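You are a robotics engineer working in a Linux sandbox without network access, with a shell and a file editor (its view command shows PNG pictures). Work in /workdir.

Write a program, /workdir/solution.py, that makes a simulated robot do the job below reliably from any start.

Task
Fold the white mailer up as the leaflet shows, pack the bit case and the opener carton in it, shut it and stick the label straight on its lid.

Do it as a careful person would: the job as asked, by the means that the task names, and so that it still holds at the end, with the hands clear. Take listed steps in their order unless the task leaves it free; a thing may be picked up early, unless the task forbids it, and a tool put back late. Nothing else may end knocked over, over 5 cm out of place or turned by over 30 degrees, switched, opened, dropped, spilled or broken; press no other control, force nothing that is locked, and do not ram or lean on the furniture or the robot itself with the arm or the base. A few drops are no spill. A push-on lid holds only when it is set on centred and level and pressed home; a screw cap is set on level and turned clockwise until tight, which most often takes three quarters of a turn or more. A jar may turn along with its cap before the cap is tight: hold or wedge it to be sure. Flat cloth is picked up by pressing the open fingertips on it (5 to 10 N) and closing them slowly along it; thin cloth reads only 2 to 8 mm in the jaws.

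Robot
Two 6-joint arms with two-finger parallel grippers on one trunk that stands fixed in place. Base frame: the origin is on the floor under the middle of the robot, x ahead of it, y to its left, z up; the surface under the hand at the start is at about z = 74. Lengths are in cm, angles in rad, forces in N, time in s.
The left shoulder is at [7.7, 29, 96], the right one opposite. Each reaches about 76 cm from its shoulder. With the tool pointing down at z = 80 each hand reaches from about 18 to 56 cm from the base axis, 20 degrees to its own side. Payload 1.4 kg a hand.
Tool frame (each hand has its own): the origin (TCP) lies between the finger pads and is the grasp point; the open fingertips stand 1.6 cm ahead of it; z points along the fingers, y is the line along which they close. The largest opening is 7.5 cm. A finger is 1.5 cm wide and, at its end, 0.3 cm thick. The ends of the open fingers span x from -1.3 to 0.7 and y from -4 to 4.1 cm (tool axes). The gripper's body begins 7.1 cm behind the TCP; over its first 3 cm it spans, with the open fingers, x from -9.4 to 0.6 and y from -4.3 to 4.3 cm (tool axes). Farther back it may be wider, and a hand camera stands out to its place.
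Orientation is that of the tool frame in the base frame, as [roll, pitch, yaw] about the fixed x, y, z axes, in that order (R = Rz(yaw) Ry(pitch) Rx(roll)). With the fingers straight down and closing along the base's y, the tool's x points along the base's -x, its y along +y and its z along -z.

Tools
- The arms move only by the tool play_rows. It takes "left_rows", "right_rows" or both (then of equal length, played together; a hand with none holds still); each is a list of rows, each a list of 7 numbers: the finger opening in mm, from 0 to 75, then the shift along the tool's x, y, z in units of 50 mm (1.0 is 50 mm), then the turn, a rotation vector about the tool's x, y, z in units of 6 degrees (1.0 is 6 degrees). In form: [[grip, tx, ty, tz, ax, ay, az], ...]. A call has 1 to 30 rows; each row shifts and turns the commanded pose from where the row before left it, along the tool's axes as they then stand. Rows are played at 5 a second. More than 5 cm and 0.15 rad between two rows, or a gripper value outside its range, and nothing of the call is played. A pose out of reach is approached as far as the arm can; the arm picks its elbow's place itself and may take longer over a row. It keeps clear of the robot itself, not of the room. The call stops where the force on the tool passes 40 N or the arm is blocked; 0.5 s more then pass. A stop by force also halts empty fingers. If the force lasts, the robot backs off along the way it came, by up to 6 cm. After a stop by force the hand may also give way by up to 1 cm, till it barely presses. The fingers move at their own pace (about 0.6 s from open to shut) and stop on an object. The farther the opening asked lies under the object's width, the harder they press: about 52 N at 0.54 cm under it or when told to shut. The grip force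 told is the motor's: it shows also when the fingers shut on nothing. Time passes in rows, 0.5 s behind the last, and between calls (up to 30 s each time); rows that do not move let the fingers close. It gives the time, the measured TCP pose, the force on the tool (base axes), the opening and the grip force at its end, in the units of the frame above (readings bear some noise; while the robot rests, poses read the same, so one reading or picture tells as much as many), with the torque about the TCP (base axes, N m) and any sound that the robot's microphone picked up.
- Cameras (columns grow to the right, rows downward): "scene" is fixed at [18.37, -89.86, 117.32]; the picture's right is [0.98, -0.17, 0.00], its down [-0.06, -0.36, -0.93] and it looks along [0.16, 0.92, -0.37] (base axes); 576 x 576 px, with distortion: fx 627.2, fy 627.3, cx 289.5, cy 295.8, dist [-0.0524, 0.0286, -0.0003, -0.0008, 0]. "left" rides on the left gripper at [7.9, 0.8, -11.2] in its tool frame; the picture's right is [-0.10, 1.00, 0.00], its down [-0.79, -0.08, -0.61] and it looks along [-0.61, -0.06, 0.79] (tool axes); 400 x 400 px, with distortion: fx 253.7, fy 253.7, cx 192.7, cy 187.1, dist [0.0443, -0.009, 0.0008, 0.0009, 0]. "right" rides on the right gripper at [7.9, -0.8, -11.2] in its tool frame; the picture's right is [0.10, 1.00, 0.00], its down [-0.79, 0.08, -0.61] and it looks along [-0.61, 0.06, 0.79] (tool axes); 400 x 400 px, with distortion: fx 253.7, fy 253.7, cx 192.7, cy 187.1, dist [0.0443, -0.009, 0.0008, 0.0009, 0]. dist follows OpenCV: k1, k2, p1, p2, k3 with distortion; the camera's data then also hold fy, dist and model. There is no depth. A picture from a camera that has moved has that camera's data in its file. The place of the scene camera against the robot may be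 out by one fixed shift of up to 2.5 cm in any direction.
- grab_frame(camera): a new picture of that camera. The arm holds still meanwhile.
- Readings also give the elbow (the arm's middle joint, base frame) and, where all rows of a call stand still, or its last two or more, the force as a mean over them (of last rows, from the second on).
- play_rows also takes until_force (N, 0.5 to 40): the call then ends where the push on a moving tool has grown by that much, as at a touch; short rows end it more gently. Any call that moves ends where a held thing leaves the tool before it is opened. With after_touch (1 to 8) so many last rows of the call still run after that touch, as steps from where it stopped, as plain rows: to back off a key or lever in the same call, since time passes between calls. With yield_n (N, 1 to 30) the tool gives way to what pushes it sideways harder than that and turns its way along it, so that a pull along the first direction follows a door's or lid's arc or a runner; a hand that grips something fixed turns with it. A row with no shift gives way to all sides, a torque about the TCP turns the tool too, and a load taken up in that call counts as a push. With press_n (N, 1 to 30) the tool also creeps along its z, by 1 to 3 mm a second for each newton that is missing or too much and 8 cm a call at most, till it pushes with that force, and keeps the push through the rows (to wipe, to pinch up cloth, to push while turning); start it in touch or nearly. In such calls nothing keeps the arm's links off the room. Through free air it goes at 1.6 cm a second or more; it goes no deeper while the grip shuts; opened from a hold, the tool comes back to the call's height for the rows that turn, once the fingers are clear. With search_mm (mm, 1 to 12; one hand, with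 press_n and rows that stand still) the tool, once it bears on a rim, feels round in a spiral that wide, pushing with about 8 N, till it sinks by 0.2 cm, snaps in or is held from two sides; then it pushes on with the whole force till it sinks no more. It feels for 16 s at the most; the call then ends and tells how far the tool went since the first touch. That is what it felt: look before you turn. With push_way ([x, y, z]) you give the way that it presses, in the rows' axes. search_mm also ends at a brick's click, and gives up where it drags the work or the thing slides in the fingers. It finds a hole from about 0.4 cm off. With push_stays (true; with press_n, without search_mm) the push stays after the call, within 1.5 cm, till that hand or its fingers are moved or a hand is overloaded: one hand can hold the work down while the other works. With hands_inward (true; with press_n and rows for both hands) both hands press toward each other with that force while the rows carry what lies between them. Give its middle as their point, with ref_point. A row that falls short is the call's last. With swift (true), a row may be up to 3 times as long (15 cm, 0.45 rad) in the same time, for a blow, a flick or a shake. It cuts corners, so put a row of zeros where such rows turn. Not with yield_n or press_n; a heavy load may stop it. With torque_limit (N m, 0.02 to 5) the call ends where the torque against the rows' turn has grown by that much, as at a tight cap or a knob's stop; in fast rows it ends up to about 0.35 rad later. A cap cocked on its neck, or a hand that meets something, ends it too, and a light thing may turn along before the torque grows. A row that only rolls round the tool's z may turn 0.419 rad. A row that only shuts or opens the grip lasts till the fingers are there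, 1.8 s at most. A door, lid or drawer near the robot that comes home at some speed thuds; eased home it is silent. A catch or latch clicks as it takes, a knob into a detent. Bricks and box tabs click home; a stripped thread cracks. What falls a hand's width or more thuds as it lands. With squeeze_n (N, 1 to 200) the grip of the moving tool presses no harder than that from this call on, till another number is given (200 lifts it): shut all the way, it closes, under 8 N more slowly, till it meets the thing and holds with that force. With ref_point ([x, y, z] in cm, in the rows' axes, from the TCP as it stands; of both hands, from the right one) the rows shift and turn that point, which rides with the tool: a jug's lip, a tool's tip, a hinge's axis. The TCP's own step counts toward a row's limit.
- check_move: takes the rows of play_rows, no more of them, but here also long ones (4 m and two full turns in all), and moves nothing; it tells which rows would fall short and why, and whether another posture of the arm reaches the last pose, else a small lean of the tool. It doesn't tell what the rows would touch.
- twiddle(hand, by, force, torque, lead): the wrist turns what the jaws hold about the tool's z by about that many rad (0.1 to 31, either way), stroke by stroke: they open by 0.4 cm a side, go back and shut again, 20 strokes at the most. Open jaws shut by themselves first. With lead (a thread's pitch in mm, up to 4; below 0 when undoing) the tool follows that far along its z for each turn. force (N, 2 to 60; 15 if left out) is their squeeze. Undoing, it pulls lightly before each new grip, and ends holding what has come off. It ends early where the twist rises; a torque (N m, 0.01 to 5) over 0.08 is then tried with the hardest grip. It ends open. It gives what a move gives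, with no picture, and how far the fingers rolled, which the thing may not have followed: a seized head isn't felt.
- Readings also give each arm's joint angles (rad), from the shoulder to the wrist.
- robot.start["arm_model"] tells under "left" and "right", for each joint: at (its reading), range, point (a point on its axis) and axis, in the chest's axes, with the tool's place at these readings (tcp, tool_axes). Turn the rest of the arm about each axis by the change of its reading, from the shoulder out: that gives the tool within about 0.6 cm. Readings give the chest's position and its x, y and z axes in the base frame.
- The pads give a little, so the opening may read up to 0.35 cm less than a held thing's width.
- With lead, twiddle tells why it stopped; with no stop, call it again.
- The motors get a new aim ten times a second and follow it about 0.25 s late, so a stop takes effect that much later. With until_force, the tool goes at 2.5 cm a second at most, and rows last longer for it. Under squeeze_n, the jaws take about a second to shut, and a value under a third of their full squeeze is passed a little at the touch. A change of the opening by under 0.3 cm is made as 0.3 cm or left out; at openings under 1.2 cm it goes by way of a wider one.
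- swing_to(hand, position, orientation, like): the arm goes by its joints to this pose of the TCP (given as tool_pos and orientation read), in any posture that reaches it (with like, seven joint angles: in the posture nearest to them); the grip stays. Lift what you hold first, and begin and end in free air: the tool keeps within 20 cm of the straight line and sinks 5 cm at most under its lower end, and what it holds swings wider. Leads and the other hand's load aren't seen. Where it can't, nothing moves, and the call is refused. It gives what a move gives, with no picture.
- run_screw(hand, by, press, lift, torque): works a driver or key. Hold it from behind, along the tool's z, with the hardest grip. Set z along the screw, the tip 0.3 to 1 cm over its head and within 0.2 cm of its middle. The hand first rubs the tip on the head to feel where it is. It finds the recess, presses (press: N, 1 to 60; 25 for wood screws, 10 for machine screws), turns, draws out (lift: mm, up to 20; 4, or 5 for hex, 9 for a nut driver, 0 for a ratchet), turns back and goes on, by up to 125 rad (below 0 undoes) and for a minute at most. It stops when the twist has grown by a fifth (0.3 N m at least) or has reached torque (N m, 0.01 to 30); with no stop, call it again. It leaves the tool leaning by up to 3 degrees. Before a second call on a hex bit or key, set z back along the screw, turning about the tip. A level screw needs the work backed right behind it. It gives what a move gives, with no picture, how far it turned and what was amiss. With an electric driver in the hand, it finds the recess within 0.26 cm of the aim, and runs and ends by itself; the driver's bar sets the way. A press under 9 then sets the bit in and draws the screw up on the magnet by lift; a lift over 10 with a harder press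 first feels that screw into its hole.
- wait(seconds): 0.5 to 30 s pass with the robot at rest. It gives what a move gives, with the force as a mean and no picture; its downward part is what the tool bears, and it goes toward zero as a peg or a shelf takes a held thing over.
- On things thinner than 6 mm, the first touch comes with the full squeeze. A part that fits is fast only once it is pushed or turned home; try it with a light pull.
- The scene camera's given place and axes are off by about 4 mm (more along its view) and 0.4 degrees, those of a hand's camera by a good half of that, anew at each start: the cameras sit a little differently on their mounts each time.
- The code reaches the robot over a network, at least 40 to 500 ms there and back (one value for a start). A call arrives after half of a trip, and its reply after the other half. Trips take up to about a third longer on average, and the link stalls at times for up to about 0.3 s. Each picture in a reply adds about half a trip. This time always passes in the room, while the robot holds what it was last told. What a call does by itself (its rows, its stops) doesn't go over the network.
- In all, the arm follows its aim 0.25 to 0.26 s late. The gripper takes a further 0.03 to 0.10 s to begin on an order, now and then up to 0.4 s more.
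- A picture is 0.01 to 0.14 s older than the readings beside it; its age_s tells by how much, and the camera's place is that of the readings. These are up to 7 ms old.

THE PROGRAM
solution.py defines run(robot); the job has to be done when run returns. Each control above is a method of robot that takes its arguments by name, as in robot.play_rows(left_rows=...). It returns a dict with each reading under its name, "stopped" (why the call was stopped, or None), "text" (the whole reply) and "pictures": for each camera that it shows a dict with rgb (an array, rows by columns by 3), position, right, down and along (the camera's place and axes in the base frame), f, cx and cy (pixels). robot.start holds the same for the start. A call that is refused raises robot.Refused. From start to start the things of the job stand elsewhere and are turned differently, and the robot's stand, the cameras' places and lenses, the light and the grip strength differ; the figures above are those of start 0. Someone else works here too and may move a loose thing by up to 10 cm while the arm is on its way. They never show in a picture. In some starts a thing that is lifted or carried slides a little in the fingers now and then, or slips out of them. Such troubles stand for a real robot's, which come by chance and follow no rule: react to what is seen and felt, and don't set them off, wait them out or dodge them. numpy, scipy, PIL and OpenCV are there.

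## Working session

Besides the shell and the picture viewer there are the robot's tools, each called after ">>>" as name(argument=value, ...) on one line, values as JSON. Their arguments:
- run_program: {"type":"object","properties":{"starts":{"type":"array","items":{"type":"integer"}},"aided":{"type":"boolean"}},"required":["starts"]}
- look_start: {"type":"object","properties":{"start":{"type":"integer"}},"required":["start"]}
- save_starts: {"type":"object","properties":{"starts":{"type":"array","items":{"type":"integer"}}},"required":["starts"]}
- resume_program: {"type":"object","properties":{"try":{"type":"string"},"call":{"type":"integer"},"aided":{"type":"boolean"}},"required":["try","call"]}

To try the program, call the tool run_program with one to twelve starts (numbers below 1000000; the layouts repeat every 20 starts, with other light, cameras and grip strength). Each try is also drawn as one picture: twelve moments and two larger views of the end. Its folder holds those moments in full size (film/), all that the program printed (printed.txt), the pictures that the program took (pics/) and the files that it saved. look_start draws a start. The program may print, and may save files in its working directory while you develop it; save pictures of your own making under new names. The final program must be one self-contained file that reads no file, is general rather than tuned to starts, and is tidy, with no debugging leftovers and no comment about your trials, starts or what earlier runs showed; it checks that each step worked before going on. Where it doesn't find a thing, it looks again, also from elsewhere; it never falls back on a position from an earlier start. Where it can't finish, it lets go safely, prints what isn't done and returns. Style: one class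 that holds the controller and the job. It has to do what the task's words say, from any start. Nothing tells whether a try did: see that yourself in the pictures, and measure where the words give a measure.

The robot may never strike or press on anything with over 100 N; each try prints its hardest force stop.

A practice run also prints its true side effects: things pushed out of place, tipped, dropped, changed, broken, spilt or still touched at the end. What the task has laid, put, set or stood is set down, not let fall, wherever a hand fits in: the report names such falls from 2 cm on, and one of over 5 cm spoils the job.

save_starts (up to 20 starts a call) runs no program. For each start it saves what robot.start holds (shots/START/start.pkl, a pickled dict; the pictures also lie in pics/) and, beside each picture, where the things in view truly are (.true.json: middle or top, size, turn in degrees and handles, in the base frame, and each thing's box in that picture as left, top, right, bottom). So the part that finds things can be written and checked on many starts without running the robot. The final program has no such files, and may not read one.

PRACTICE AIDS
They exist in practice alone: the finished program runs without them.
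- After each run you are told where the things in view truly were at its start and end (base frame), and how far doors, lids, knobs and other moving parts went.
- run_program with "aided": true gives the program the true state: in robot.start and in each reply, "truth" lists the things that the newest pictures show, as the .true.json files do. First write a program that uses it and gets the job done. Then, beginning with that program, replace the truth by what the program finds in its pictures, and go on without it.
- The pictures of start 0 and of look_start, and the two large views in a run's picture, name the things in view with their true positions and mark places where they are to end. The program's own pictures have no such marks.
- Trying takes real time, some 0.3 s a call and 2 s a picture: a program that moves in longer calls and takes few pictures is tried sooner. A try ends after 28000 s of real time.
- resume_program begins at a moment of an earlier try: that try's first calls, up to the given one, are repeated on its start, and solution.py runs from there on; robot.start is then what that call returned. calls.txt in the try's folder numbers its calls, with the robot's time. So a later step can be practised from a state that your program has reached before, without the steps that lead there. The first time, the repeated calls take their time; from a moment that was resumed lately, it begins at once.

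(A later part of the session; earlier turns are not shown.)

```bash
cd /workdir && wc -l src/*.py && cat src/1_geometry.py src/2_vision.py
```

```text
  377 src/1_geometry.py
  400 src/2_vision.py
  351 src/3_control.py
  689 src/4_steps.py
 1817 total
"""Fold a roll-end mailer, pack it, shut it and label it, with two arms.

Lengths are in cm and angles in degrees; joint angles and rotation vectors are in rad.
A frame is (x, y, yaw) on the table top. The box frame lies under the middle of the mailer's floor,
with X towards the lid and Y to the left.
A way is a fingertip pose: (position, tool axes) or (position, tool axes, force to exert).
"""
import itertools

import cv2
import numpy as np
from scipy.ndimage import map_coordinates
from scipy.optimize import least_squares
from scipy.spatial.transform import Rotation

LEFT, RIGHT = HANDS = ('left', 'right')
SIDE = {LEFT: 1, RIGHT: -1}
OTHER = {LEFT: RIGHT, RIGHT: LEFT}
TABLE = 74.0
ORIGIN = np.zeros(3)
EX, EY, EZ = np.eye(3)


# ---------------------------------------------------------------- rotations and frames

def vec(*values):
    return np.array(values, float)


def sin(angle):
    return np.sin(np.radians(angle))


def cos(angle):
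    return np.cos(np.radians(angle))


def rotation(vector):
    return cv2.Rodrigues(np.array(vector, float))[0]


def rotation_vector(matrix):
    return Rotation.from_matrix(matrix).as_rotvec()


def rot_x(angle):
    return rotation(EX * np.radians(angle))


def rot_y(angle):
    return rotation(EY * np.radians(angle))


def rot_z(angle):
    return rotation(EZ * np.radians(angle))


def wrap(angle, period=360):
    return (angle + period / 2) % period - period / 2


def to_base(frame, points):
    return np.asarray(points, float) @ rot_z(frame[2]).T + (frame[0], frame[1], TABLE)


def to_frame(frame, points):
    return (np.asarray(points, float) - (frame[0], frame[1], TABLE)) @ rot_z(frame[2])


def way_to_base(frame, way):
    turn = rot_z(frame[2])
    return to_base(frame, way[0]), turn @ way[1], turn @ (way[2] if len(way) > 2 else ORIGIN)


def blend(a, b, part):
    """The pose, with its force if it has one, that lies the given part of the way from a to b."""
    axes = a[1] @ rotation(part * rotation_vector(a[1].T @ b[1]))
    return (a[0] + part * (b[0] - a[0]), axes, *(f + part * (g - f) for f, g in zip(a[2:], b[2:])))


def gap(a, b):
    """Distance and turn (rad) between two poses."""
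    return np.linalg.norm(b[0] - a[0]), np.linalg.norm(rotation_vector(a[1].T @ b[1]))


# ---------------------------------------------------------------- the arms

DOWN = np.diag([-1.0, 1.0, -1.0])
TIP = vec(0, 0, 1.6)
WRIST_TO_TCP = vec(4.405, 0, 16.63)
JOINT_RANGE = np.array([[-2.583, 3.019], [-1.536, 2.059], [0.035, 3.054],
                        [-1.536, 1.536], [0.035, 3.107], [-2.059, 2.059]])
JOINT_STIFFNESS = vec(200, 300, 250, 30, 15, 15)    # N m / rad
LINK_MASS = vec(1.4, 1.0, 0.45, 0.4, 0.6)           # kg
JOINT_SAG = vec(0, 0.0007, 0.0006, 0.009, 0.014, 0.002)     # rad / N m, unseen by the motors
# The shift by which an arm makes up for the zero errors of its three wrist joints: fixed part, then per rad.
WRIST_TRIM = np.array([[0.5, 23, -4.6, -0.6], [-0.4, 0.6, -13.2, 4], [0.1, -3.4, 1.1, 0.6]])
# Spread of an arm's errors: joint zeros, camera shift and turn, sag per N m, base shift and turn.
ERROR_SPREAD = np.r_[np.radians([0.5, 0.5, 0.5, 3.5, 2, 2.5]), [0.2] * 3, [0.003] * 3,
                     [0.0005] * 3, [0.004] * 3, [0.35] * 3, [0.006] * 3]


def shoulder(hand):
    return vec(6, 30 * SIDE[hand], 96)


def forward(hand, q):
    """TCP, tool axes, and a point and the direction of each joint's axis."""
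    side = SIDE[hand]
    swing = rotation(-side * q[0] * EZ)
    upper = swing @ rotation(q[1] * EY)
    lower = swing @ rotation((q[1] + q[2] - np.pi / 2) * EY)
    link = swing @ rotation((q[1] + q[2] + q[3] - np.pi) * EY)
    wrist = link @ rotation(side * (q[4] - np.pi / 2) * EX)
    axes = wrist @ rotation(side * q[5] * EZ) @ DOWN
    points = np.cumsum([shoulder(hand), 2 * swing[:, 0], 26.4 * upper[:, 2], lower @ (24.5, 0, 6),
                        -7.4 * link[:, 2], ORIGIN], axis=0)
    directions = np.array([-side * EZ, *[swing[:, 1]] * 3, side * link[:, 0], side * wrist[:, 2]])
    return points[5] + axes @ WRIST_TO_TCP, axes, points, directions


def inverse(hand, tcp, axes):
    """Joint angles for a pose, and how far they stay from the nearest limit (negative: out of reach)."""
    side = SIDE[hand]
    wrist = tcp - axes @ WRIST_TO_TCP - shoulder(hand)
    swing = np.arctan2(wrist[1], wrist[0])
    m = rotation(-swing * EZ) @ axes @ DOWN
    pitch = np.arctan2(m[0, 2], m[2, 2])
    out = np.hypot(wrist[0], wrist[1]) - 2 + 7.4 * np.sin(pitch)
    up = wrist[2] + 7.4 * np.cos(pitch)
    upper, lower = 26.4, np.hypot(24.5, 6)
    stretch = (out ** 2 + up ** 2 - upper ** 2 - lower ** 2) / (2 * upper * lower)
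    bend = np.arccos(np.clip(stretch, -1, 1))
    lift = np.arctan2(out, up) - np.arctan2(lower * np.sin(bend), upper + lower * np.cos(bend))
    elbow = bend - np.arctan2(24.5, 6) + np.pi / 2
    q = vec(-side * swing, lift, elbow, pitch - lift - elbow + np.pi,
            np.pi / 2 - side * np.arcsin(np.clip(m[1, 2], -1, 1)), side * np.arctan2(m[1, 0], m[1, 1]))
    slack = min((q - JOINT_RANGE[:, 0]).min(), (JOINT_RANGE[:, 1] - q).min(), bend - 0.25 - max(stretch - 1, 0))
    return q, slack


def trunk_gap(tcp, axes):
    """How far the hand's camera and wrist stay from the robot's own foot."""
    points = tcp + np.array([(7.9, 0, -11.2), (-4.4, 0, -16.6), (-4.4, 0, -21)]) @ axes.T
    return np.maximum(points[:, 0] - 16, points[:, 2] - 86.5).min() - 3


def gravity_torques(hand, q):
    _, axes, points, directions = forward(hand, q)
    centres = np.vstack([(points[1:4] + points[2:5]) / 2, points[4] + [axes @ (0, 0, 2), axes @ (0.5, 0, 9)]])
    levers = np.cross(centres[None] - points[:, None], -0.0981 * EZ)
    carried = np.arange(1, 6)[None] >= np.arange(6)[:, None]
    return (np.einsum('jlk,jk->jl', levers, directions) * carried) @ LINK_MASS


def true_pose(hand, q, torques, errors):
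    """Where the TCP really is at these joint readings."""
    tcp, axes, points, _ = forward(hand, q + errors[:6] + (JOINT_SAG + errors[12:18]) * torques)
    trim = WRIST_TRIM @ np.r_[1, errors[3:6]] * (1, SIDE[hand], 1)
    stretch = (points[3] - points[1]) / 51.7
    tcp = tcp - stretch * 0.027 * trim[0] ** 2 / max(1 - stretch @ stretch, 0.05)    # the trim fails at full reach
    pivot, lean = vec(35, 0, TABLE), rotation(errors[21:24] + (0.0065 * SIDE[hand], -0.017, 0))
    return lean @ (tcp - pivot) + pivot + trim + errors[18:21], lean @ axes


# ---------------------------------------------------------------- the mailer

CARD = 0.26
FLOOR_X, WALL, LID = 5.4, 6.32, 10.43
LID_TOP = WALL + CARD / 2
SIZES = {'bit case': vec(10, 4.8, 1.9), 'opener carton': vec(12.8, 4.2, 1.8), 'label': vec(8, 5.8, 0)}
LABEL_HEIGHT = 7.5
LABEL_PLACE = vec(0, -1.75, LID_TOP)


def mailer_panels():
    """For each panel of the flat blank: its parent, a point and the direction of its crease, its outline."""
    def whole(half):
        return np.array(half + [(x, -y) for x, y in half[::-1]])

    panels = {
        'floor': (None, None, None, whole([(-5.4, 9.33), (5.4, 9.33)])),
        'front': ('floor', vec(-5.4, 0, 0), EY, whole([(-11.6, 9), (-5.4, 9)])),
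        'back': ('floor', vec(5.4, 0, 0), -EY, whole([(5.4, 9), (11.72, 9)])),
        'lid': ('back', vec(11.72, 0, 0), -EY, whole([(11.72, 8.15), (22.15, 8.15)])),
        'tuck': ('lid', vec(22.15, 0, 0), -EY,
                 whole([(22.15, 7.75), (25.6, 7.75), (26.7, 7.45), (27.55, 6.6), (27.85, 5.5)]))}
    flaps = {
        'front ear': ('front', [(-11.45, 9), (-11.35, 11.3), (-9.95, 13.75), (-6.1, 13.75), (-5.75, 13.4),
                                (-5.75, 9)]),
        'back ear': ('back', [(5.75, 9), (5.75, 13.4), (6.1, 13.75), (9.95, 13.75), (11.4, 11.4), (11.55, 9)]),
        'wing': ('lid', [(12.05, 8.15), (12.05, 9), (12.35, 9.9), (13.1, 11), (14.4, 12.2), (16.5, 13.5),
                         (19.6, 13.5), (21.55, 8.15)]),
        'outer': ('floor', [(-5.55, 9.33), (-5.55, 15.65), (5.55, 15.65), (5.55, 9.33)]),
        'top': ('{} outer', [(-5.2, 15.65), (-5.2, 16.32), (5.2, 16.32), (5.2, 15.65)]),
        'inner': ('{} top', [(-5.2, 16.32), (-4.85, 22.25), (4.85, 22.25), (5.2, 16.32)])}
    for hand, side in SIDE.items():
        for name, (parent, outline) in flaps.items():
            panels[f'{hand} {name}'] = (parent.format(hand), vec(0, side * outline[0][1], 0), side * EX,
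                                        np.array(outline)[::side] * (1, side))
    return panels


PANELS = mailer_panels()


def panel_poses(folds):
    """For each panel, the turn and shift that take it from the flat blank to the given folds."""
    poses = {'floor': (np.eye(3), ORIGIN)}
    for name, (parent, point, direction, _) in PANELS.items():
        if parent:
            turn, shift = poses[parent]
            fold, crease = rotation(direction * np.radians(folds.get(name, 0))), point + EZ * CARD / 2
            poses[name] = turn @ fold, turn @ (crease - fold @ crease) + shift
    return poses


# ---------------------------------------------------------------- ways round the mailer

def tool(yaw=0, pitch=0, roll=0):
    """Fingers down, then rolled towards +y, pitched towards +x and turned about the vertical."""
    return rot_z(yaw) @ rot_y(-pitch) @ rot_x(roll) @ DOWN


def sided(hand, point, yaw=0, pitch=0, roll=0):
    """A way that is given for the left hand, mirrored if it is for the right."""
    side = SIDE[hand]
    return vec(*point) * (1, side, 1), tool(side * yaw, pitch, side * roll)


def shifted(way, x=0, y=0, z=0):
    return (way[0] + vec(x, y, z), *way[1:])


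def pushing(way, force):
    return way[0], way[1], -force * EZ


def by_finger(way, finger, grip):
    """The way that puts the inner face of one finger (+1 or -1 along the tool's y) at this way's point."""
    return (way[0] - way[1][:, 1] * finger * grip / 20, *way[1:])


def slope(angle):
    """Direction that rises from +X by this angle; slope(angle + 90) is a panel's inside."""
    return vec(cos(angle), 0, sin(angle))


def lid_crease(back):
    return vec(FLOOR_X, 0, CARD / 2) + WALL * slope(back)


def wing_reach(wing):
    """The y to which a fingertip on the table fits under the left wing, when that stands at this angle."""
    return 8.15 + max(0.55 / np.tan(np.radians(max(wing, 14))), 1)


def lid_lift(angle, grip=75, wing=None):
    """The left hand's lower finger under the lid, or its wing if given; the lid rises in line with the back wall."""
    radius, y, pitch, tilt = (np.interp(angle, [0, 15, 30, 45, 60, 75], values) for values in (
        [11.6, 11.5, 11.5, 11.8, 12.3, 12.5], [7, 7, 7, 6.8, 6.6, 6.5],
        [112, 105, 92, 78, 60, 45], [-22, -18, -14, -10, -4, 0]))
    if wing is not None:
        radius, y, tilt = 11.6, wing_reach(wing), -22
    point = vec(FLOOR_X, y, CARD / 2) + radius * slope(angle)
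    return by_finger((point, rot_y(90 - angle) @ tool(-90, pitch) @ rot_x(tilt)), 1, grip)


def lid_pinch(back, lid, force=0):
    """The left hand's pinch on the lid; both angles are taken from the table."""
    return pushing((lid_crease(back) + 6.2 * slope(lid) + 6.5 * EY, rot_y(90 - lid) @ tool(-90, 45)), force)


def back_push(angle, force=0, off=0.5):
    """The right fingertips on the outside of the back wall."""
    point = vec(FLOOR_X, -2.5, CARD / 2) + 5.2 * slope(angle) - off * slope(angle + 90)
    return point, tool(90, 22, 12) if off < 2 else tool(80, 30, 10), force * vec(-0.25, 0, -0.97)


def front_push(angle, force=0, radius=5.0):
    """The right fingertips on the outside of the front wall."""
    point = vec(-FLOOR_X, -5.5, CARD / 2) + radius * slope(180 - angle) + 0.5 * slope(270 - angle)
    axes = tool(90, np.interp(angle, [25, 110], [25, 32]), np.interp(angle, [25, 80, 150], [-36, -20, -10]))
    return point, axes, force * vec(0.28, 0, -0.96)


def front_pinch(angle, force=0, radius=3.2, pitch=35, y=-4.5):
    """The right hand's pinch on the front wall."""
    point = vec(-FLOOR_X, y, CARD / 2) + radius * slope(180 - angle)
    return pushing((point, rot_y(angle - 90) @ tool(90, pitch)), force)


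def side_pinch(hand, z=3.0, force=0, y=9.0, roll=0):
    """A pinch from above on the hand's own double side wall."""
    return pushing((vec(-1, SIDE[hand] * y, z), rot_x(SIDE[hand] * roll) @ tool(0, 33)), force)


def ear_point(hand, wall, angle, upright):
    """A point just outside the end of an ear of the 'front' or 'back' wall."""
    ear = f'{hand} {wall} ear'
    turn, shift = panel_poses({wall: upright, ear: angle})[ear]
    return turn @ (7.4 if wall == 'back' else -7.4, SIDE[hand] * 12.6, -0.6) + shift


def flap_push(hand, y, z, roll, pitch=0, grip=0):
    """The finger farther from the box under or against the long side flap."""
    side = SIDE[hand]
    return by_finger((vec(-1, side * y, z), rot_x(side * roll) @ tool(0, pitch)), side, grip)


def palm_press(hand, z, force=0):
    """The fingers slant down on both sides of the side wall, so that the palm between them meets its top."""
    return pushing((vec(3, SIDE[hand] * 9, z), tool(0, 44)), force)


def astride(hand, inner, outer):
    """The way and the grip that put the fingertips at these (y, z) on both sides of a side wall."""
    span, middle = np.subtract(outer, inner), np.add(inner, outer) / 2
    roll = np.degrees(np.arctan2(span[1], span[0]))
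    return side_pinch(hand, middle[1], y=middle[0], roll=roll), 10 * np.hypot(*span)


def tuck_pinch(back, lid, tuck, radius=2.2, y=-3.5):
    """The right hand's pinch on the tuck flap."""
    point = lid_crease(back) + LID * slope(lid) + radius * slope(lid + tuck) + y * EY
    return point, rot_y(90 - lid - tuck) @ tool(90, 46)


def wing_pinch(hand, back, lid, wing, depth=1.8, aside=0, along=5.3):
    """A pinch on the hand's own lid wing."""
    side = SIDE[hand]
    point = lid_crease(back) + along * slope(lid) + depth * sin(wing) * slope(lid + 90)
    point[1] = side * (8.15 + aside + depth * cos(wing))
    return point, rot_y(-lid) @ rot_x(side * (wing - 90)) @ tool(0, -3)


def wing_clamp(hand, back, lid, y, over, grip=None):
    """The way and the grip with one finger behind the lid and one on its wing, `over` above the lid."""
    side, skew = SIDE[hand], np.interp(lid, [80, 115], [12, 0])
    if grip is None:
        grip = 10 * ((8.15 - y) * sin(skew) + (over + 0.2) * cos(skew))
    finger = lid_crease(back) + 4.8 * slope(lid) + over * slope(lid + 90) + side * y * EY
    across = cos(skew) * slope(lid + 90) - side * sin(skew) * EY
    return (finger - grip / 20 * across, rot_y(90 - lid) @ rot_z(side * skew) @ tool(-90 * side, 73)), grip


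def lid_push(back, lid, force=0, off=0.6):
    """The left fingertips on the outside of the lid."""
    point = lid_crease(back) + 8 * slope(lid) - off * slope(lid + 90) + 1.2 * EY
    return pushing((point, tool(-90, 45)), force)


def tuck_push(back, lid, tuck, radius=3.8):
    """The right fingertips on the outside of the tuck flap."""
< truncated lines 361-497 >
...g the mailer's edges to pictures
# A state gives the box frame ('x', 'y', 'yaw') and the angle of each panel that is folded.

def borders(outline):
    """Start, direction, length and outward normal of each side of a clockwise outline."""
    sides = np.roll(outline, -1, 0) - outline
    lengths = np.linalg.norm(sides, axis=1)
    directions = sides / lengths[:, None]
    return outline, directions, lengths, directions[:, ::-1] * (-1, 1)


def inside(outline, points):
    starts, _, _, normals = borders(outline)
    return (points @ normals.T <= (starts * normals).sum(1)).all(1)


def rim_samples():
    """Points along the panels' borders in the flat blank: place, outward normal, panel, cut edge or crease."""
    rows = []
    for index, (*_, outline) in enumerate(PANELS.values()):
        for start, direction, length, normal in zip(*borders(outline)):
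            count = int(length / 0.55) if length > 1 else 0
            rows += [(*(start + direction * length * (i + 0.5) / count), *normal, index) for i in range(count)]
    rows = np.array([row for row in rows if row[0] > -11.5 or abs(row[1]) > 1.4])
    beyond = rows[:, :2] + 0.1 * rows[:, 2:4]
    cut = ~np.any([inside(outline, beyond) for *_, outline in PANELS.values()], axis=0)
    return (np.c_[rows[:, :2], np.full(len(rows), CARD / 2)], np.c_[rows[:, 2:4], np.zeros(len(rows))],
            rows[:, 4].astype(int), cut)


RIM_POINTS, RIM_NORMALS, RIM_PANEL, RIM_CUT = rim_samples()


def frame_of(state):
    return vec(state['x'], state['y'], state['yaw'])


def placed_panels(state):
    """Turns and shifts from the flat blank to the base frame, in the order of PANELS."""
    turn, poses = rot_z(state['yaw']), panel_poses(state).values()
    return np.array([turn @ pose[0] for pose in poses]), to_base(frame_of(state), [pose[1] for pose in poses])


def first_card(placed, eye, points):
    """How far along the line from the eye to each point the first panel is met (1 at the point)."""
    nearest = np.full(len(points), np.inf)
    for (*_, outline), turn, shift in zip(PANELS.values(), *placed):
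        start, rays = (eye - shift) @ turn, (points - eye) @ turn
        part = (CARD / 2 - start[2]) / np.where(np.abs(rays[:, 2]) < 1e-9, 1e-9, rays[:, 2])
        met = (part > 0) & inside(outline, start[:2] + part[:, None] * rays[:, :2])
        nearest = np.where(met, np.minimum(nearest, part), nearest)
    return nearest


def visible_rim(state, shot):
    """The rim samples where the shot should show card ending: points, outward normals and panels."""
    placed = turns, shifts = placed_panels(state)
    turn = turns[RIM_PANEL]
    middles = np.einsum('nij,nj->ni', turn, RIM_POINTS) + shifts[RIM_PANEL]
    normals = np.einsum('nij,nj->ni', turn, RIM_NORMALS)
    sights = shot['eye'] - middles
    distances = np.linalg.norm(sights, axis=1)
    sights /= distances[:, None]
    facing = (turn[:, :, 2] * sights).sum(1)
    points = middles + turn[:, :, 2] * np.sign(facing)[:, None] * CARD / 2
    across = normals - sights * (normals * sights).sum(1)[:, None]
    across /= np.linalg.norm(across, axis=1)[:, None]
    unhidden = first_card(placed, shot['eye'], points - 0.1 * across) > 1 - 0.15 / distances
    outermost = np.isinf(first_card(placed, shot['eye'], points + 0.4 * across))
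    edge_shows = RIM_CUT & ((normals * sights).sum(1) * CARD * shot['f'] / distances > 0.8)
    keep = unhidden & (outermost | edge_shows) & (np.abs(facing) > 0.12)
    return points[keep], normals[keep], np.cross(turn[:, :, 2], normals)[keep], RIM_PANEL[keep]


def image_normals(shot, points, normals, tangents):
    """Pixels of the points, and the unit vectors that lead straight out over the edge in the picture."""
    pixels = project(shot, points)
    along = project(shot, points + 0.05 * tangents) - pixels
    out = along[:, ::-1] * (1, -1) / np.maximum(np.linalg.norm(along, axis=1), 1e-9)[:, None]
    return pixels, out * np.sign(((project(shot, points + 0.05 * normals) - pixels) * out).sum(1))[:, None]


def find_edges(shot, pixels, out, reach):
    """How far out from each pixel card ends, within reach; NaN where no such edge is seen."""
    offsets = np.arange(-reach - 2, reach + 2.1, 0.25)
    along = out[:, ::-1] * (1, -1)
    lines = pixels[:, None, None] + offsets[:, None, None] * out[:, None, None] \
        + vec(-1, 0, 1)[:, None] * along[:, None, None]
    hue, light = sample(shot['hue'], lines).mean(2), sample(shot['light'], lines).mean(2)
    drop = hue[:, 4:-12] - hue[:, 12:-4] + 0.5 * np.abs(light[:, 4:-12] - light[:, 12:-4])
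    card = (hue[:, :-16] > 0.15) & (light[:, :-16] > -0.7)
    ends = (hue[:, :-16] - np.minimum(hue[:, 12:-4], hue[:, 16:]) > 0.1) & (light[:, 16:] > -1.2)
    peaks = (drop >= np.roll(drop, 1, 1)) & (drop > np.roll(drop, -1, 1)) & (drop > 0.1)
    peaks[:, [0, -1]] = False
    merit = np.where(card & ends & peaks, np.minimum(drop, 0.3) * (1 - 0.5 * np.abs(offsets[8:-8]) / reach), 0)
    return np.where(merit.max(1) > 0, offsets[8:-8][merit.argmax(1)], np.nan)


def levers(state, names, points, panels):
    """How each point moves per unit of each named value of the state."""
    turns, shifts = placed_panels(state)
    order = list(PANELS)
    moves = []
    for name in names:
        if name in ('x', 'y'):
            moves.append(np.tile(EX if name == 'x' else EY, (len(points), 1)))
        elif name == 'yaw':
            moves.append(np.radians(np.cross(EZ, points - to_base(frame_of(state), ORIGIN))))
        else:
            index, (_, point, direction, _) = order.index(name), PANELS[name]
            carried = np.isin(panels, [order.index(panel) for panel in borne_by(name)])
            crease = turns[index] @ point + shifts[index]
            moves.append(np.radians(np.cross(turns[index] @ direction, points - crease)) * carried[:, None])
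    return np.reshape(moves, (len(names), len(points), 3))


def borne_by(name):
    return [name] + [panel for child in PANELS if PANELS[child][0] == name for panel in borne_by(child)]


def fit_edges(shots, state, prior, spreads, camera_spread, reaches):
    """Adjust the values named in spreads, and the shots' cameras, till the mailer's rim lies on the edges seen.

    Returns the state, its covariance (the named values, then shift and turn of each camera)
    and, for each sample that found an edge, how many pixels it is left off by.
    """
    state, names = dict(state), list(spreads)
    sigma = np.r_[[spreads[name] for name in names], np.tile(np.repeat(camera_spread, 3), len(shots))]
    moved = np.r_[[state[name] - prior[name] for name in names], np.zeros(6 * len(shots))]
    for reach in reaches:
        slopes, misses = [], []
        for number, shot in enumerate(shots):
            points, normals, tangents, panels = visible_rim(state, shot)
            pixels, out = image_normals(shot, points, normals, tangents)
            miss = find_edges(shot, pixels, out, reach)
            found = np.isfinite(miss)
            points, pixels, out = points[found], pixels[found], out[found]
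            gradient = np.stack([((project(shot, points + 0.01 * axis) - pixels) * out).sum(1) / 0.01
                                 for axis in np.eye(3)], 1)
            block, first = np.zeros((len(points), len(sigma))), len(names) + 6 * number
            block[:, :len(names)] = (levers(state, names, points, panels[found]) * gradient).sum(2).T
            block[:, first:first + 6] = np.c_[-gradient, np.cross(gradient, points - shot['eye'])]
            slopes.append(block)
            misses.append(miss[found])
        slopes, misses, step = np.vstack(slopes), np.concatenate(misses), np.zeros(len(sigma))
        for _ in range(5):
            weights = 1 / (1 + ((misses - slopes @ step) / max(0.6, reach / 4)) ** 2)
            normal = slopes.T @ (slopes * weights[:, None]) + np.diag(sigma ** -2)
            step = np.linalg.solve(normal, slopes.T @ (weights * misses) - moved / sigma ** 2)
        moved += step
        for name, change in zip(names, step):
            state[name] += change
        for shot, change in zip(shots, step[len(names):].reshape(-1, 6)):
            shot['eye'], shot['axes'] = shot['eye'] + change[:3], rotation(change[3:]) @ shot['axes']
    return state, np.linalg.inv(normal), misses - slopes @ step


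def flat_state(frame):
    return dict(dict.fromkeys(PANELS, 0.0), x=frame[0], y=frame[1], yaw=frame[2])


def mailer_corners(state):
    turns, shifts = placed_panels(state)
    return [outline @ turn[:, :2].T + shift for (*_, outline), turn, shift in zip(PANELS.values(), turns, shifts)]


def table_votes(shot):
    """A small picture that is +1 where card hides the table and -1 where wood is seen."""
    rows, columns = np.indices(shot['hue'].shape)
    rays = np.stack([columns - shot['cx'], rows - shot['cy'], np.full(rows.shape, shot['f'])], -1) @ shot['axes'].T
    ground = shot['eye'] + rays * (TABLE - shot['eye'][2]) / np.minimum(rays[..., 2:], -1e-3)
    card = (np.abs(ground[..., :2] - (39, 0)) < (18, 50)).all(2) & (shot['hue'] > 0.15) & (shot['light'] > -0.7)
    wood = (np.abs(shot['hue'] + 0.06) < 0.16) & (shot['light'] > -1)
    return cv2.resize(card.astype(np.float32) - wood, None, fx=0.25, fy=0.25, interpolation=cv2.INTER_AREA)


def match_outline(shots, prior, spreads, doubts):
    """The state in which the mailer covers most card and least wood, and how much of what it covers is wood."""
    corners = np.vstack(mailer_corners(prior))
    views = [(shot, table_votes(shot)) for shot in shots if ((corners - shot['eye']) @ shot['axes'][:, 2]).min() > 5]
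    cuts = np.cumsum([len(outline) for *_, outline in PANELS.values()])[:-1]

    def covered(state):
        points, found = np.vstack(mailer_corners(state)), []
        for shot, votes in views:
            mask = np.zeros(votes.shape, np.uint8)
            for outline in np.split((4 * project(shot, points) - 6).astype(np.int32), cuts):
                cv2.fillConvexPoly(mask, outline, 1, shift=4)
            found.append(votes[mask > 0])
        return np.concatenate(found)

    def merit(state):
        return covered(state).sum() - 8 * sum(np.log1p(((state[name] - prior[name]) / spread) ** 2)
                                              for name, spread in spreads.items())

    def best_of(state, choices):
        others = [dict(state, **dict(zip(choices, values))) for values in itertools.product(*choices.values())]
        return max([state] + others, key=merit)

    shifts = np.arange(-9, 10, 3)
    best = best_of(prior, {'x': prior['x'] + shifts, 'y': prior['y'] + shifts, 'yaw': prior['yaw'] + vec(-15, 0, 15)})
    for scale in (2, 1, 1, 0.5, 0.5, 0.25, 0.25):
        if scale >= 1:
            best = best_of(best, doubts)
        for name, spread in spreads.items():
            best = best_of(best, {name: best[name] + scale * spread * vec(-2, -1, 1, 2)})
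    return best, (covered(best) < 0).mean()


def fit_mailer(shots, prior, doubts):
    """The state that the shots show, or None if they are unclear. Doubts lists far angles that folds may have."""
    def loose(name):
        side = LEFT if name == 'front' else name.split()[0]
        locked = prior['lid'] > 82 or (prior.get(f'{side} inner', 0) > 90 and 'wing' not in name)
        return name in doubts or (prior[name] and not locked)

    spreads = {'x': 1, 'y': 1, 'yaw': 2.5, **{name: 6 for name in PANELS if loose(name)}}
    rough, wood = match_outline(shots, prior, spreads, doubts)
    prior = {name: rough[name] if name in ('x', 'y', 'yaw') or abs(rough[name] - value) > 15 else value
             for name, value in prior.items()}
    state, _, misses = fit_edges(shots, rough, prior, spreads, (0.15, 0.005), (8, 5, 3, 2))
    return state if wood < 0.2 and (np.abs(misses) < 0.7).sum() > max(40, 0.55 * len(misses)) else None


def locate_camera(shot, guess):
    """The camera's place and axes in the flat blank's frame, and their covariance; None if the fit is poor."""
    frame, _ = match_blank([shot], guess, 12, 12)
    shot = dict(shot, eye=to_frame(frame, shot['eye']) + TABLE * EZ, axes=rot_z(-frame[2]) @ shot['axes'])
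    state = flat_state(ORIGIN)
    _, covariance, misses = fit_edges([shot], state, state, {}, (3, 0.15), (12, 8, 5, 3, 2, 2))
    if (np.abs(misses) < 0.7).sum() < max(40, 0.7 * len(misses)):
        return None
    return shot['eye'] - TABLE * EZ, shot['axes'], covariance


# ---------------------------------------------------------------- calibration

SCENE_SPREAD = np.r_[[1.5] * 3, [0.01] * 3]
POSE_SCATTER = np.diag(np.r_[[0.07] * 3, [0.003] * 3] ** 2)


def camera_pose(mount, errors):
    """Place and axes of a camera, from its mount as read with a picture and the errors of what carries it."""
    if mount['camera'] == 'scene':
        return mount['eye'] + errors[:3], rotation(errors[3:]) @ mount['axes']
    tcp, axes = true_pose(mount['camera'], mount['joints'], mount['torques'], errors)
    return tcp + axes @ (mount['eye'] + errors[6:9]), axes @ rotation(errors[9:12]) @ mount['axes']


def calibrate(sightings, errors, frames):
    """The errors of the arms and cameras, and the blank's frames, that best explain the sightings.

    A sighting is (mount, index of the frame, result of locate_camera). Also returns each one's misfit.
    """
    spreads = {LEFT: ERROR_SPREAD, RIGHT: ERROR_SPREAD, 'scene': SCENE_SPREAD}
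    sigma = np.concatenate(list(spreads.values()))
    cuts = np.cumsum([len(spread) for spread in spreads.values()])
    whiteners = [np.linalg.inv(np.linalg.cholesky(seen[2] + POSE_SCATTER)) for *_, seen in sightings]

    def unpack(x):
        return dict(zip(spreads, np.split(x[:cuts[-1]] * sigma, cuts))), x[cuts[-1]:].reshape(-1, 3)

    def misfits(x):
        errors, frames = unpack(x)
        rows = []
        for (mount, index, seen), whitener in zip(sightings, whiteners):
            eye, axes = camera_pose(mount, errors[mount['camera']])
            turn = rotation_vector(rot_z(-frames[index][2]) @ axes @ seen[1].T)
            rows.append(whitener @ np.r_[to_frame(frames[index], eye) - seen[0], turn])
        return np.array(rows)

    x = np.r_[np.concatenate([errors[camera] for camera in spreads]) / sigma, np.ravel(frames)]
    pull = np.diag(np.r_[np.ones(cuts[-1]), np.full(3 * len(frames), 1e-3)])
    centre = np.r_[np.zeros(cuts[-1]), np.ravel(frames)]
    for _ in range(3):
        start, base = x, misfits(x)
        slopes = np.stack([(misfits(x + 1e-3 * unit) - base) / 1e-3 for unit in np.eye(len(x))], -1)
        weights = np.ones(len(base))
        for _ in range(10):
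            weighted = (slopes * weights[:, None, None]).reshape(-1, len(x)).T
            x = start - np.linalg.solve(weighted @ slopes.reshape(-1, len(x)) + pull,
                                        weighted @ base.ravel() + pull @ (start - centre))
            misfit = np.linalg.norm(base + slopes @ (x - start), axis=1)
            weights = 1 / (1 + (misfit / 5) ** 2) ** 2
    return *unpack(x), misfit
```

```bash
cd /workdir && cat src/3_control.py
```

```text
# ---------------------------------------------------------------- the job

# Left-hand poses (point, yaw, pitch, roll) from which the flat blank is seen; the right hand mirrors them.
WIDE_STATIONS = [((11, 12, 13), 10, 10, 0), ((-4, 20, 16), 5, 0, -55), ((-4, 15, 17), -40, 40, 5),
                 ((4, 24, 15), -50, 55, 0), ((12, 16, 13), -105, 0, 10)]
CLOSE_STATIONS = [((0, 12, 7), -100, 25, -20), ((14, 17, 10), -105, -10, 0), ((12, 9, 10), -110, 40, 5),
                  ((-8, 21, 20), -60, 40, 20), ((7, 10, 6), -30, 50, 15), ((6, 15, 9), 20, 65, -5),
                  ((7, 7, 10), 25, 45, -60), ((-10, 7, 11), 5, -10, -45)]
LOOKOUT = ((-1, 21, 15), -70, 25, 0)
OTHER_LOOKOUTS = ((-3, 20, 21), -55, 5, 0), ((2, 27, 19), -70, 20, 0)
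PARKED = ((-3, 36, 18), -60, 30, 0)

# Where the mailer is put to raise its lid, to fold the walls and the left side, the right side, the tuck flap, the rest.
FLAT_PLACE, FIRST_PLACE, SECOND_PLACE = vec(28.3, 0, 0), vec(39, 3, 8), vec(38, 16.5, 0)
TUCK_PLACE, LAST_PLACE = vec(37, 3, 0), vec(39, 9, 7)

# Grip force for what is packed, in the order of packing, and where along the label the fingertips take it.
ITEMS = {'bit case': 20, 'opener carton': 10}
LABEL_GRIP = -2.5

WING_DOUBTS = {'left wing': (2, 15, 30)}
LID_DOUBTS = {'lid': range(10, 95, 12), 'tuck': (45, 60, 88)}


def side_doubts(hand):
    return {f'{hand} outer': (0, 16, 33, 50, 90), f'{hand} top': (0, 15, 38, 81), f'{hand} inner': (0, 30, 70, 98)}


class MailerJob:
    def __init__(self, robot):
        self.robot = robot
        self.reading = robot.start
        self.errors = {LEFT: np.zeros(24), RIGHT: np.zeros(24), 'scene': np.zeros(6)}
        self.sightings, self.blank_frames = [], []
        self.wood_hues = {camera: [] for camera in self.errors}
        self.box = ORIGIN.copy()
        self.folds = dict.fromkeys(PANELS, 0.0)
        self.items = {}
        self.carried = self.label_hold = None
        self.clicks = 0
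        self.grips = {hand: 10 * self.opening(hand) for hand in HANDS}
        self.commanded, self.aims = {}, {}
        for hand in HANDS:
            self.rest(hand)

    # ------------------------------------------------------------ controller

    @staticmethod
    def expect(condition, complaint):
        if not condition:
            raise RuntimeError(complaint)

    def opening(self, hand):
        return self.reading[f'{hand}_opening']

    def read_pose(self, hand):
        return (vec(*self.reading[f'{hand}_tool_pos']),
                Rotation.from_euler('xyz', self.reading[f'{hand}_orientation']).as_matrix())

    def corrected(self, hand, tcp, axes):
        q = inverse(hand, tcp, axes)[0]
        return true_pose(hand, q, gravity_torques(hand, q), self.errors[hand])

    def tip(self, hand, frame=None):
        """The way at which the hand is, in the given frame or the box frame."""
        frame = self.box if frame is None else frame
        tcp, axes = self.corrected(hand, *self.read_pose(hand))
        return to_frame(frame, tcp + axes @ TIP), rot_z(-frame[2]) @ axes

    def aim(self, hand, frame=None):
        """The way to which the hand was last sent, without its force."""
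        frame = self.box if frame is None else frame
        return to_frame(frame, self.aims[hand][0]), rot_z(-frame[2]) @ self.aims[hand][1]

    def rest(self, hand):
        """Take the place where the hand is as the start of its next move."""
        self.commanded[hand] = self.read_pose(hand)
        self.aims[hand] = way_to_base(ORIGIN, self.tip(hand, ORIGIN))

    def command_for(self, hand, tip, axes, force):
        """The pose to ask for so that the soft, misreading arm stands at the tip pose and exerts the force."""
        goal = tip - axes @ TIP
        tcp, turn = goal, axes
        for _ in range(3):
            got = self.corrected(hand, tcp, turn)
            tcp, turn = tcp + goal - got[0], axes @ got[1].T @ turn
        if not force.any():
            return tcp, turn
        q = inverse(hand, tcp, turn)[0]
        _, _, points, directions = forward(hand, q)
        torques = np.cross(directions, tcp + turn @ TIP - points) @ force / 100
        return forward(hand, q + torques / JOINT_STIFFNESS)[:2]

    def slack(self, hand, ways, frame):
        """How much room (rad) the joints have at these ways; less near the trunk or far aside, where a wall may be."""
        poses = [self.command_for(hand, *way_to_base(frame, way)) for way in ways]
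        aside = max(abs(tcp - axes @ WRIST_TO_TCP)[1] for tcp, axes in poses)
        return min(0.25, *(min(inverse(hand, *pose)[1], trunk_gap(*pose) / 12) for pose in poses)) - max(aside - 41, 0) / 100

    def rows_to(self, poses):
        """Rows for each hand that lead from its commanded pose to the given one."""
        gaps = np.array([gap(self.commanded[hand], pose) for hand, pose in poses.items()])
        count = int((gaps / (4.9, 0.147)).max()) + 1
        rows = {hand: [] for hand in poses}
        for hand, pose in poses.items():
            first = last = self.commanded[hand]
            for i in range(count):
                now = blend(first, pose, (i + 1) / count)
                shift, turn = (now[0] - last[0]) @ last[1], rotation_vector(last[1].T @ now[1])
                rows[hand].append(np.r_[self.grips[hand], shift / 5, np.degrees(turn) / 6].tolist())
                last = now
            self.commanded[hand] = pose
        return rows

    def play(self, path, **options):
        """Play a list of {hand: pose}. Returns why it stopped early, or None."""
        parts = [self.rows_to(poses) for poses in path]
        rows = {hand: [row for part in parts for row in part[hand]] for hand in path[0]}
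        for first in range(0, max(map(len, rows.values())), 30):
            self.reading = self.robot.play_rows(
                **{f'{hand}_rows': rows[hand][first:first + 30] for hand in rows}, **options)
            self.clicks += str(self.reading.get('heard')).count('click')
            stop = self.reading['stopped'] or ('out of reach' if 'out of reach' in self.reading['text'] else None)
            if stop:
                for hand in rows:
                    self.rest(hand)
                return str(stop)
        return None

    def move(self, routes, grip=None, step=2.5, free=False, frame=None, loaded=False, **options):
        """Take the hands through their ways together; a shorter route waits at its end.

        After a move through free air, part of the lag that is left is made up in the next move.
        A loaded move ends where the held thing leaves the hand.
        """
        frame = self.box if frame is None else frame
        path = []
        for leg in range(max(map(len, routes.values()))):
            goals = {hand: way_to_base(frame, ways[min(leg, len(ways) - 1)]) for hand, ways in routes.items()}
            count = 1
            for hand, goal in goals.items():
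                distance, turn = gap(self.aims[hand], goal)
                load = np.linalg.norm(goal[2] - self.aims[hand][2])
                count = max(count, *np.ceil([distance / step, (turn + 0.012 * load) / 0.12, load / 5]).astype(int))
            path += [{hand: self.command_for(hand, *blend(self.aims[hand], goal, (i + 1) / count))
                      for hand, goal in goals.items()} for i in range(count)]
            self.aims.update(goals)
        if grip is not None:
            self.grips.update(dict.fromkeys(routes, float(np.clip(grip, 0, 75))))
        stop = self.play(path, **options)
        while stop and ('held thing' in stop or (free and stop == 'out of reach')):
            if loaded:
                return self.wait(0.5)
            behind = [sum(gap(self.commanded[hand], poses[hand])[0] for hand in routes) for poses in path]
            path = path[np.argmin(behind) + 1:]
            stop = path and self.play(path, **options)
        self.expect(not stop, f'a move was stopped ({stop})')
        self.aims.update(goals)
        if free:
            for hand in routes:
                self.commanded[hand] = blend(self.commanded[hand], self.read_pose(hand), 0.6)

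    def go(self, hand, *ways, **options):
        self.move({hand: ways}, **options)

    def both(self, route, **options):
        self.move({hand: route(hand) for hand in HANDS}, **options)

    def swing(self, hand, way, frame=None):
        """Ways from the hand's aim to the given way that are straight in joint space and do not dip."""
        frame = self.box if frame is None else frame
        ends = self.aims[hand], way_to_base(frame, way)
        q = [inverse(hand, end[0] - end[1] @ TIP, end[1])[0] for end in ends]
        ways = []
        for part in (0.25, 0.5, 0.75):
            tcp, axes = forward(hand, q[0] + part * (q[1] - q[0]))[:2]
            tip = tcp + axes @ TIP
            tip[2] = max(tip[2], min(ends[0][0][2], ends[1][0][2]))
            ways.append((to_frame(frame, tip), rot_z(-frame[2]) @ axes))
        return ways + [way]

    def fly(self, hand, *ways, frame=None, **options):
        """A free move to the first way by the joints, and on through the others."""
        self.go(hand, *self.swing(hand, ways[0], frame), *ways[1:], frame=frame, **{'step': 4, 'free': True, **options})

    def set_grip(self, grip, *hands, **options):
        self.grips.update(dict.fromkeys(hands, float(np.clip(grip, 0, 75))))
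        self.play([{hand: self.commanded[hand] for hand in hands}], **options)

    def holds(self, hand, least=0.12, most=0.45):
        return self.grips[hand] == 0 and least <= self.opening(hand) <= most

    def pinch(self, hand, what, least=0.12, most=0.45, **options):
        self.set_grip(0, hand, **options)
        self.expect(self.holds(hand, least, most), f'the {hand} hand missed {what}')

    def press(self, hand, ways, force, **options):
        """Come down on the last of the ways, feel the height there and bear on it."""
        *approach, way = ways
        self.go(hand, *approach, shifted(way, z=1.5), free=True, **options)
        self.go(hand, shifted(way, z=-0.4), step=0.7)
        felt = shifted(way, z=self.tip(hand)[0][2] - way[0][2])
        self.go(hand, pushing(felt, force))
        missing = force - self.reading[f'{hand}_contact_force'][2]
        if missing > 6:
            self.go(hand, pushing(felt, force + min(missing, 12) - 3))

    def back_out(self, hand):
        """Open a pinch, draw the fingers back along themselves and raise them over the walls."""
        point, axes = self.tip(hand)
        self.go(hand, (point, axes))
        if self.holds(hand, 0.1, 7):
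            self.set_grip(10 * self.opening(hand) + 25, hand, squeeze_n=200)
        if point[2] < 15 or abs(point[1]) < 15:
            point = point - 7 * axes[:, 2]
            self.go(hand, (point, axes), (np.maximum(point, (-np.inf, -np.inf, 15)), axes), free=True)

    def wait(self, seconds):
        self.reading = self.robot.wait(seconds=seconds)

    # ------------------------------------------------------------ seeing

    def develop(self, camera, picture):
        """The shot for a picture taken at the present readings."""
        left, _, right = np.linalg.svd(np.c_[picture['right'], picture['down'], picture['along']])
        mount = {'camera': camera, 'eye': vec(*picture['position']), 'axes': left @ right}
        if camera in HANDS:
            tcp, axes = self.read_pose(camera)
            q = inverse(camera, tcp, axes)[0]
            mount.update(eye=(mount['eye'] - tcp) @ axes, axes=axes.T @ mount['axes'],
                         joints=q, torques=gravity_torques(camera, q))
        shot = {'fy': picture['f'], 'dist': np.zeros(5), **picture, 'mount': mount}
        shot['eye'], shot['axes'] = camera_pose(mount, self.errors[camera])
        hue, shot['green'], shot['light'] = shades(picture['rgb'])
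        hues, wood = self.wood_hues[camera], wood_hue(shot, hue)
        if wood is not None and len(hues) < 9:
            hues.append(wood)
        shot['hue'] = hue - (np.median(hues) if hues else -0.4)
        table = (np.abs(shot['hue']) < 0.12) & (shot['light'] > np.log(35))
        for shade, usual in (('green', -0.2), ('light', np.log(110))):
            shot[shade] -= np.median(shot[shade][table]) if table.sum() > 500 else usual
        return shot

    def shoot(self, camera):
        return self.develop(camera, self.robot.grab_frame(camera=camera)['pictures'][camera])

    def withdraw(self, *hands, to=LOOKOUT):
        """Open the hands and take them to where their cameras overlook the mailer."""
        self.move({hand: self.swing(hand, sided(hand, *to)) for hand in hands}, grip=75, step=4, free=True)

    def shoot_past_fingers(self, camera):
        """A shot in which the camera's own fingers are blacked out."""
        shot = self.shoot(camera)
        if camera in HANDS:
            tips = TIP + np.outer((-0.5, 0.5), self.opening(camera) * EY)
            first, last = np.sort(project({**shot, **shot['mount']}, tips)[:, 0]).astype(int)
            shot['light'][262:] = shot['light'][140:, :first + 8] = shot['light'][140:, last - 8:] = -5
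        return shot

    def look(self, doubts=None):
        """Bring the box frame and the folds up to date; if the view is poor, the idle hands look from elsewhere."""
        idle = [hand for hand in HANDS if self.grips[hand] == 75]
        for station in (None, *OTHER_LOOKOUTS):
            if station and idle:
                self.withdraw(*idle, to=station)
            prior = dict(self.folds, x=self.box[0], y=self.box[1], yaw=self.box[2])
            state = fit_mailer([self.shoot_past_fingers(camera) for camera in self.errors], prior, doubts or {})
            if state:
                self.box, self.folds = frame_of(state), {name: state[name] for name in PANELS}
                return
        self.expect(False, 'the mailer is not seen clearly')

    def look_flat(self):
        """Find the flat blank again near where it was."""
        self.withdraw(*HANDS)
        shots = [self.shoot(camera) for camera in self.errors]
        frame, area = match_blank(shots, self.box, 16, 24)
        if area > 800:
            self.box = frame
        else:
            self.find_blank()
            shots = [self.shoot(camera) for camera in self.errors]
        state = flat_state(self.box)
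        self.box = frame_of(fit_edges(shots, state, state, {'x': 2, 'y': 2, 'yaw': 4}, (0.15, 0.005), (8, 5, 3, 2))[0])

    def find_blank(self):
        """Search the whole table for the flat blank, if need be from several places."""
        for stand in (None, ((26, 22, 22), -25, 5, 0), ((30, 34, 18), -60, 20, 0), ((34, 12, 24), 0, -5, 0)):
            if stand:
                self.both(lambda hand: self.swing(hand, sided(hand, *stand), ORIGIN),
                          grip=75, step=4, free=True, frame=ORIGIN)
            shots = [self.shoot(camera) for camera in self.errors]
            frame, area = match_blank(shots, vec(35, -5, 0), 28, 60)
            if area > 800:
                self.box = frame
                return
        self.expect(False, 'the flat mailer was not found')

    def survey(self, stations):
        """Look at the flat blank from the stations and calibrate arms and cameras on it."""
        index = len(self.blank_frames)
        frame = vec(np.clip(self.box[0], 32, 36), np.clip(self.box[1], -8, 8), 0)
        shots = []
        for number, station in enumerate(stations):
            self.both(lambda hand: self.swing(hand, sided(hand, *station), frame),
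                      grip=75, step=4, free=True, frame=frame)
            shots += [self.shoot(camera) for camera in (self.errors if number == 1 else HANDS)]
        errors, frames = self.errors, self.blank_frames + [self.box]
        for _ in range(2):
            sightings = []
            for shot in shots:
                shot['eye'], shot['axes'] = camera_pose(shot['mount'], errors[shot['mount']['camera']])
                seen = locate_camera(shot, frames[-1])
                if seen:
                    sightings.append((shot['mount'], index, seen))
            errors, frames, misfits = calibrate(self.sightings + sightings, errors, frames)
        for hand in HANDS:
            good = sum(mount['camera'] == hand and misfit < 7
                       for (mount, *_), misfit in zip(sightings, misfits[len(self.sightings):]))
            self.expect(good >= 0.7 * len(stations), 'the pictures of the flat mailer do not agree')
        self.sightings += sightings
        self.errors, self.blank_frames, self.box = errors, list(frames), frames[-1].copy()
        for hand in HANDS:
            self.aims[hand] = way_to_base(ORIGIN, self.tip(hand, ORIGIN))

    def overlook(self, hand, point, distance):
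        """The way, in the base frame, from which the hand's camera best looks down on the point."""
        def way(yaw, pitch):
            axes = tool(yaw, pitch)
            return point - axes @ (3.5 - 0.3 * distance, 0, distance), axes

        def merit(choice):
            return self.slack(hand, [way(*choice)], ORIGIN) - abs(choice[1] + 15) / 400 - abs(choice[0]) / 3000

        return way(*max(itertools.product(range(-60, 61, 20), range(-15, 46, 10)), key=merit))

    def find(self, hand, name, near=None):
        """Look for a thing on the hand's side of the table, and again from close above till it is seen whole."""
        height = LABEL_HEIGHT if name == 'label' else 0
        places = [vec(x, SIDE[hand] * y, height) for x, y in ((42, 34), (34, 24), (52, 26), (48, 44), (32, 42))]
        for place in ([] if near is None else [vec(*near[:2], height)]) + places:
            distance = 12 if near is not None and (place[:2] == near[:2]).all() else 22 - height
            for _ in range(4):
                self.fly(hand, self.overlook(hand, place, distance), grip=75, frame=ORIGIN)
                seen = spot(self.shoot_past_fingers(hand) if height else self.shoot(hand), name, height)
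                if not seen or seen[1] > 9 or SIDE[hand] * seen[0][1] < 0:
                    break
                if seen[1] < 1 and np.linalg.norm(seen[0][:2] - place[:2]) < 4 and distance == 12:
                    return seen[0]
                place, distance = vec(*seen[0][:2], height), 12
        self.expect(False, f'the {name} was not found')
```

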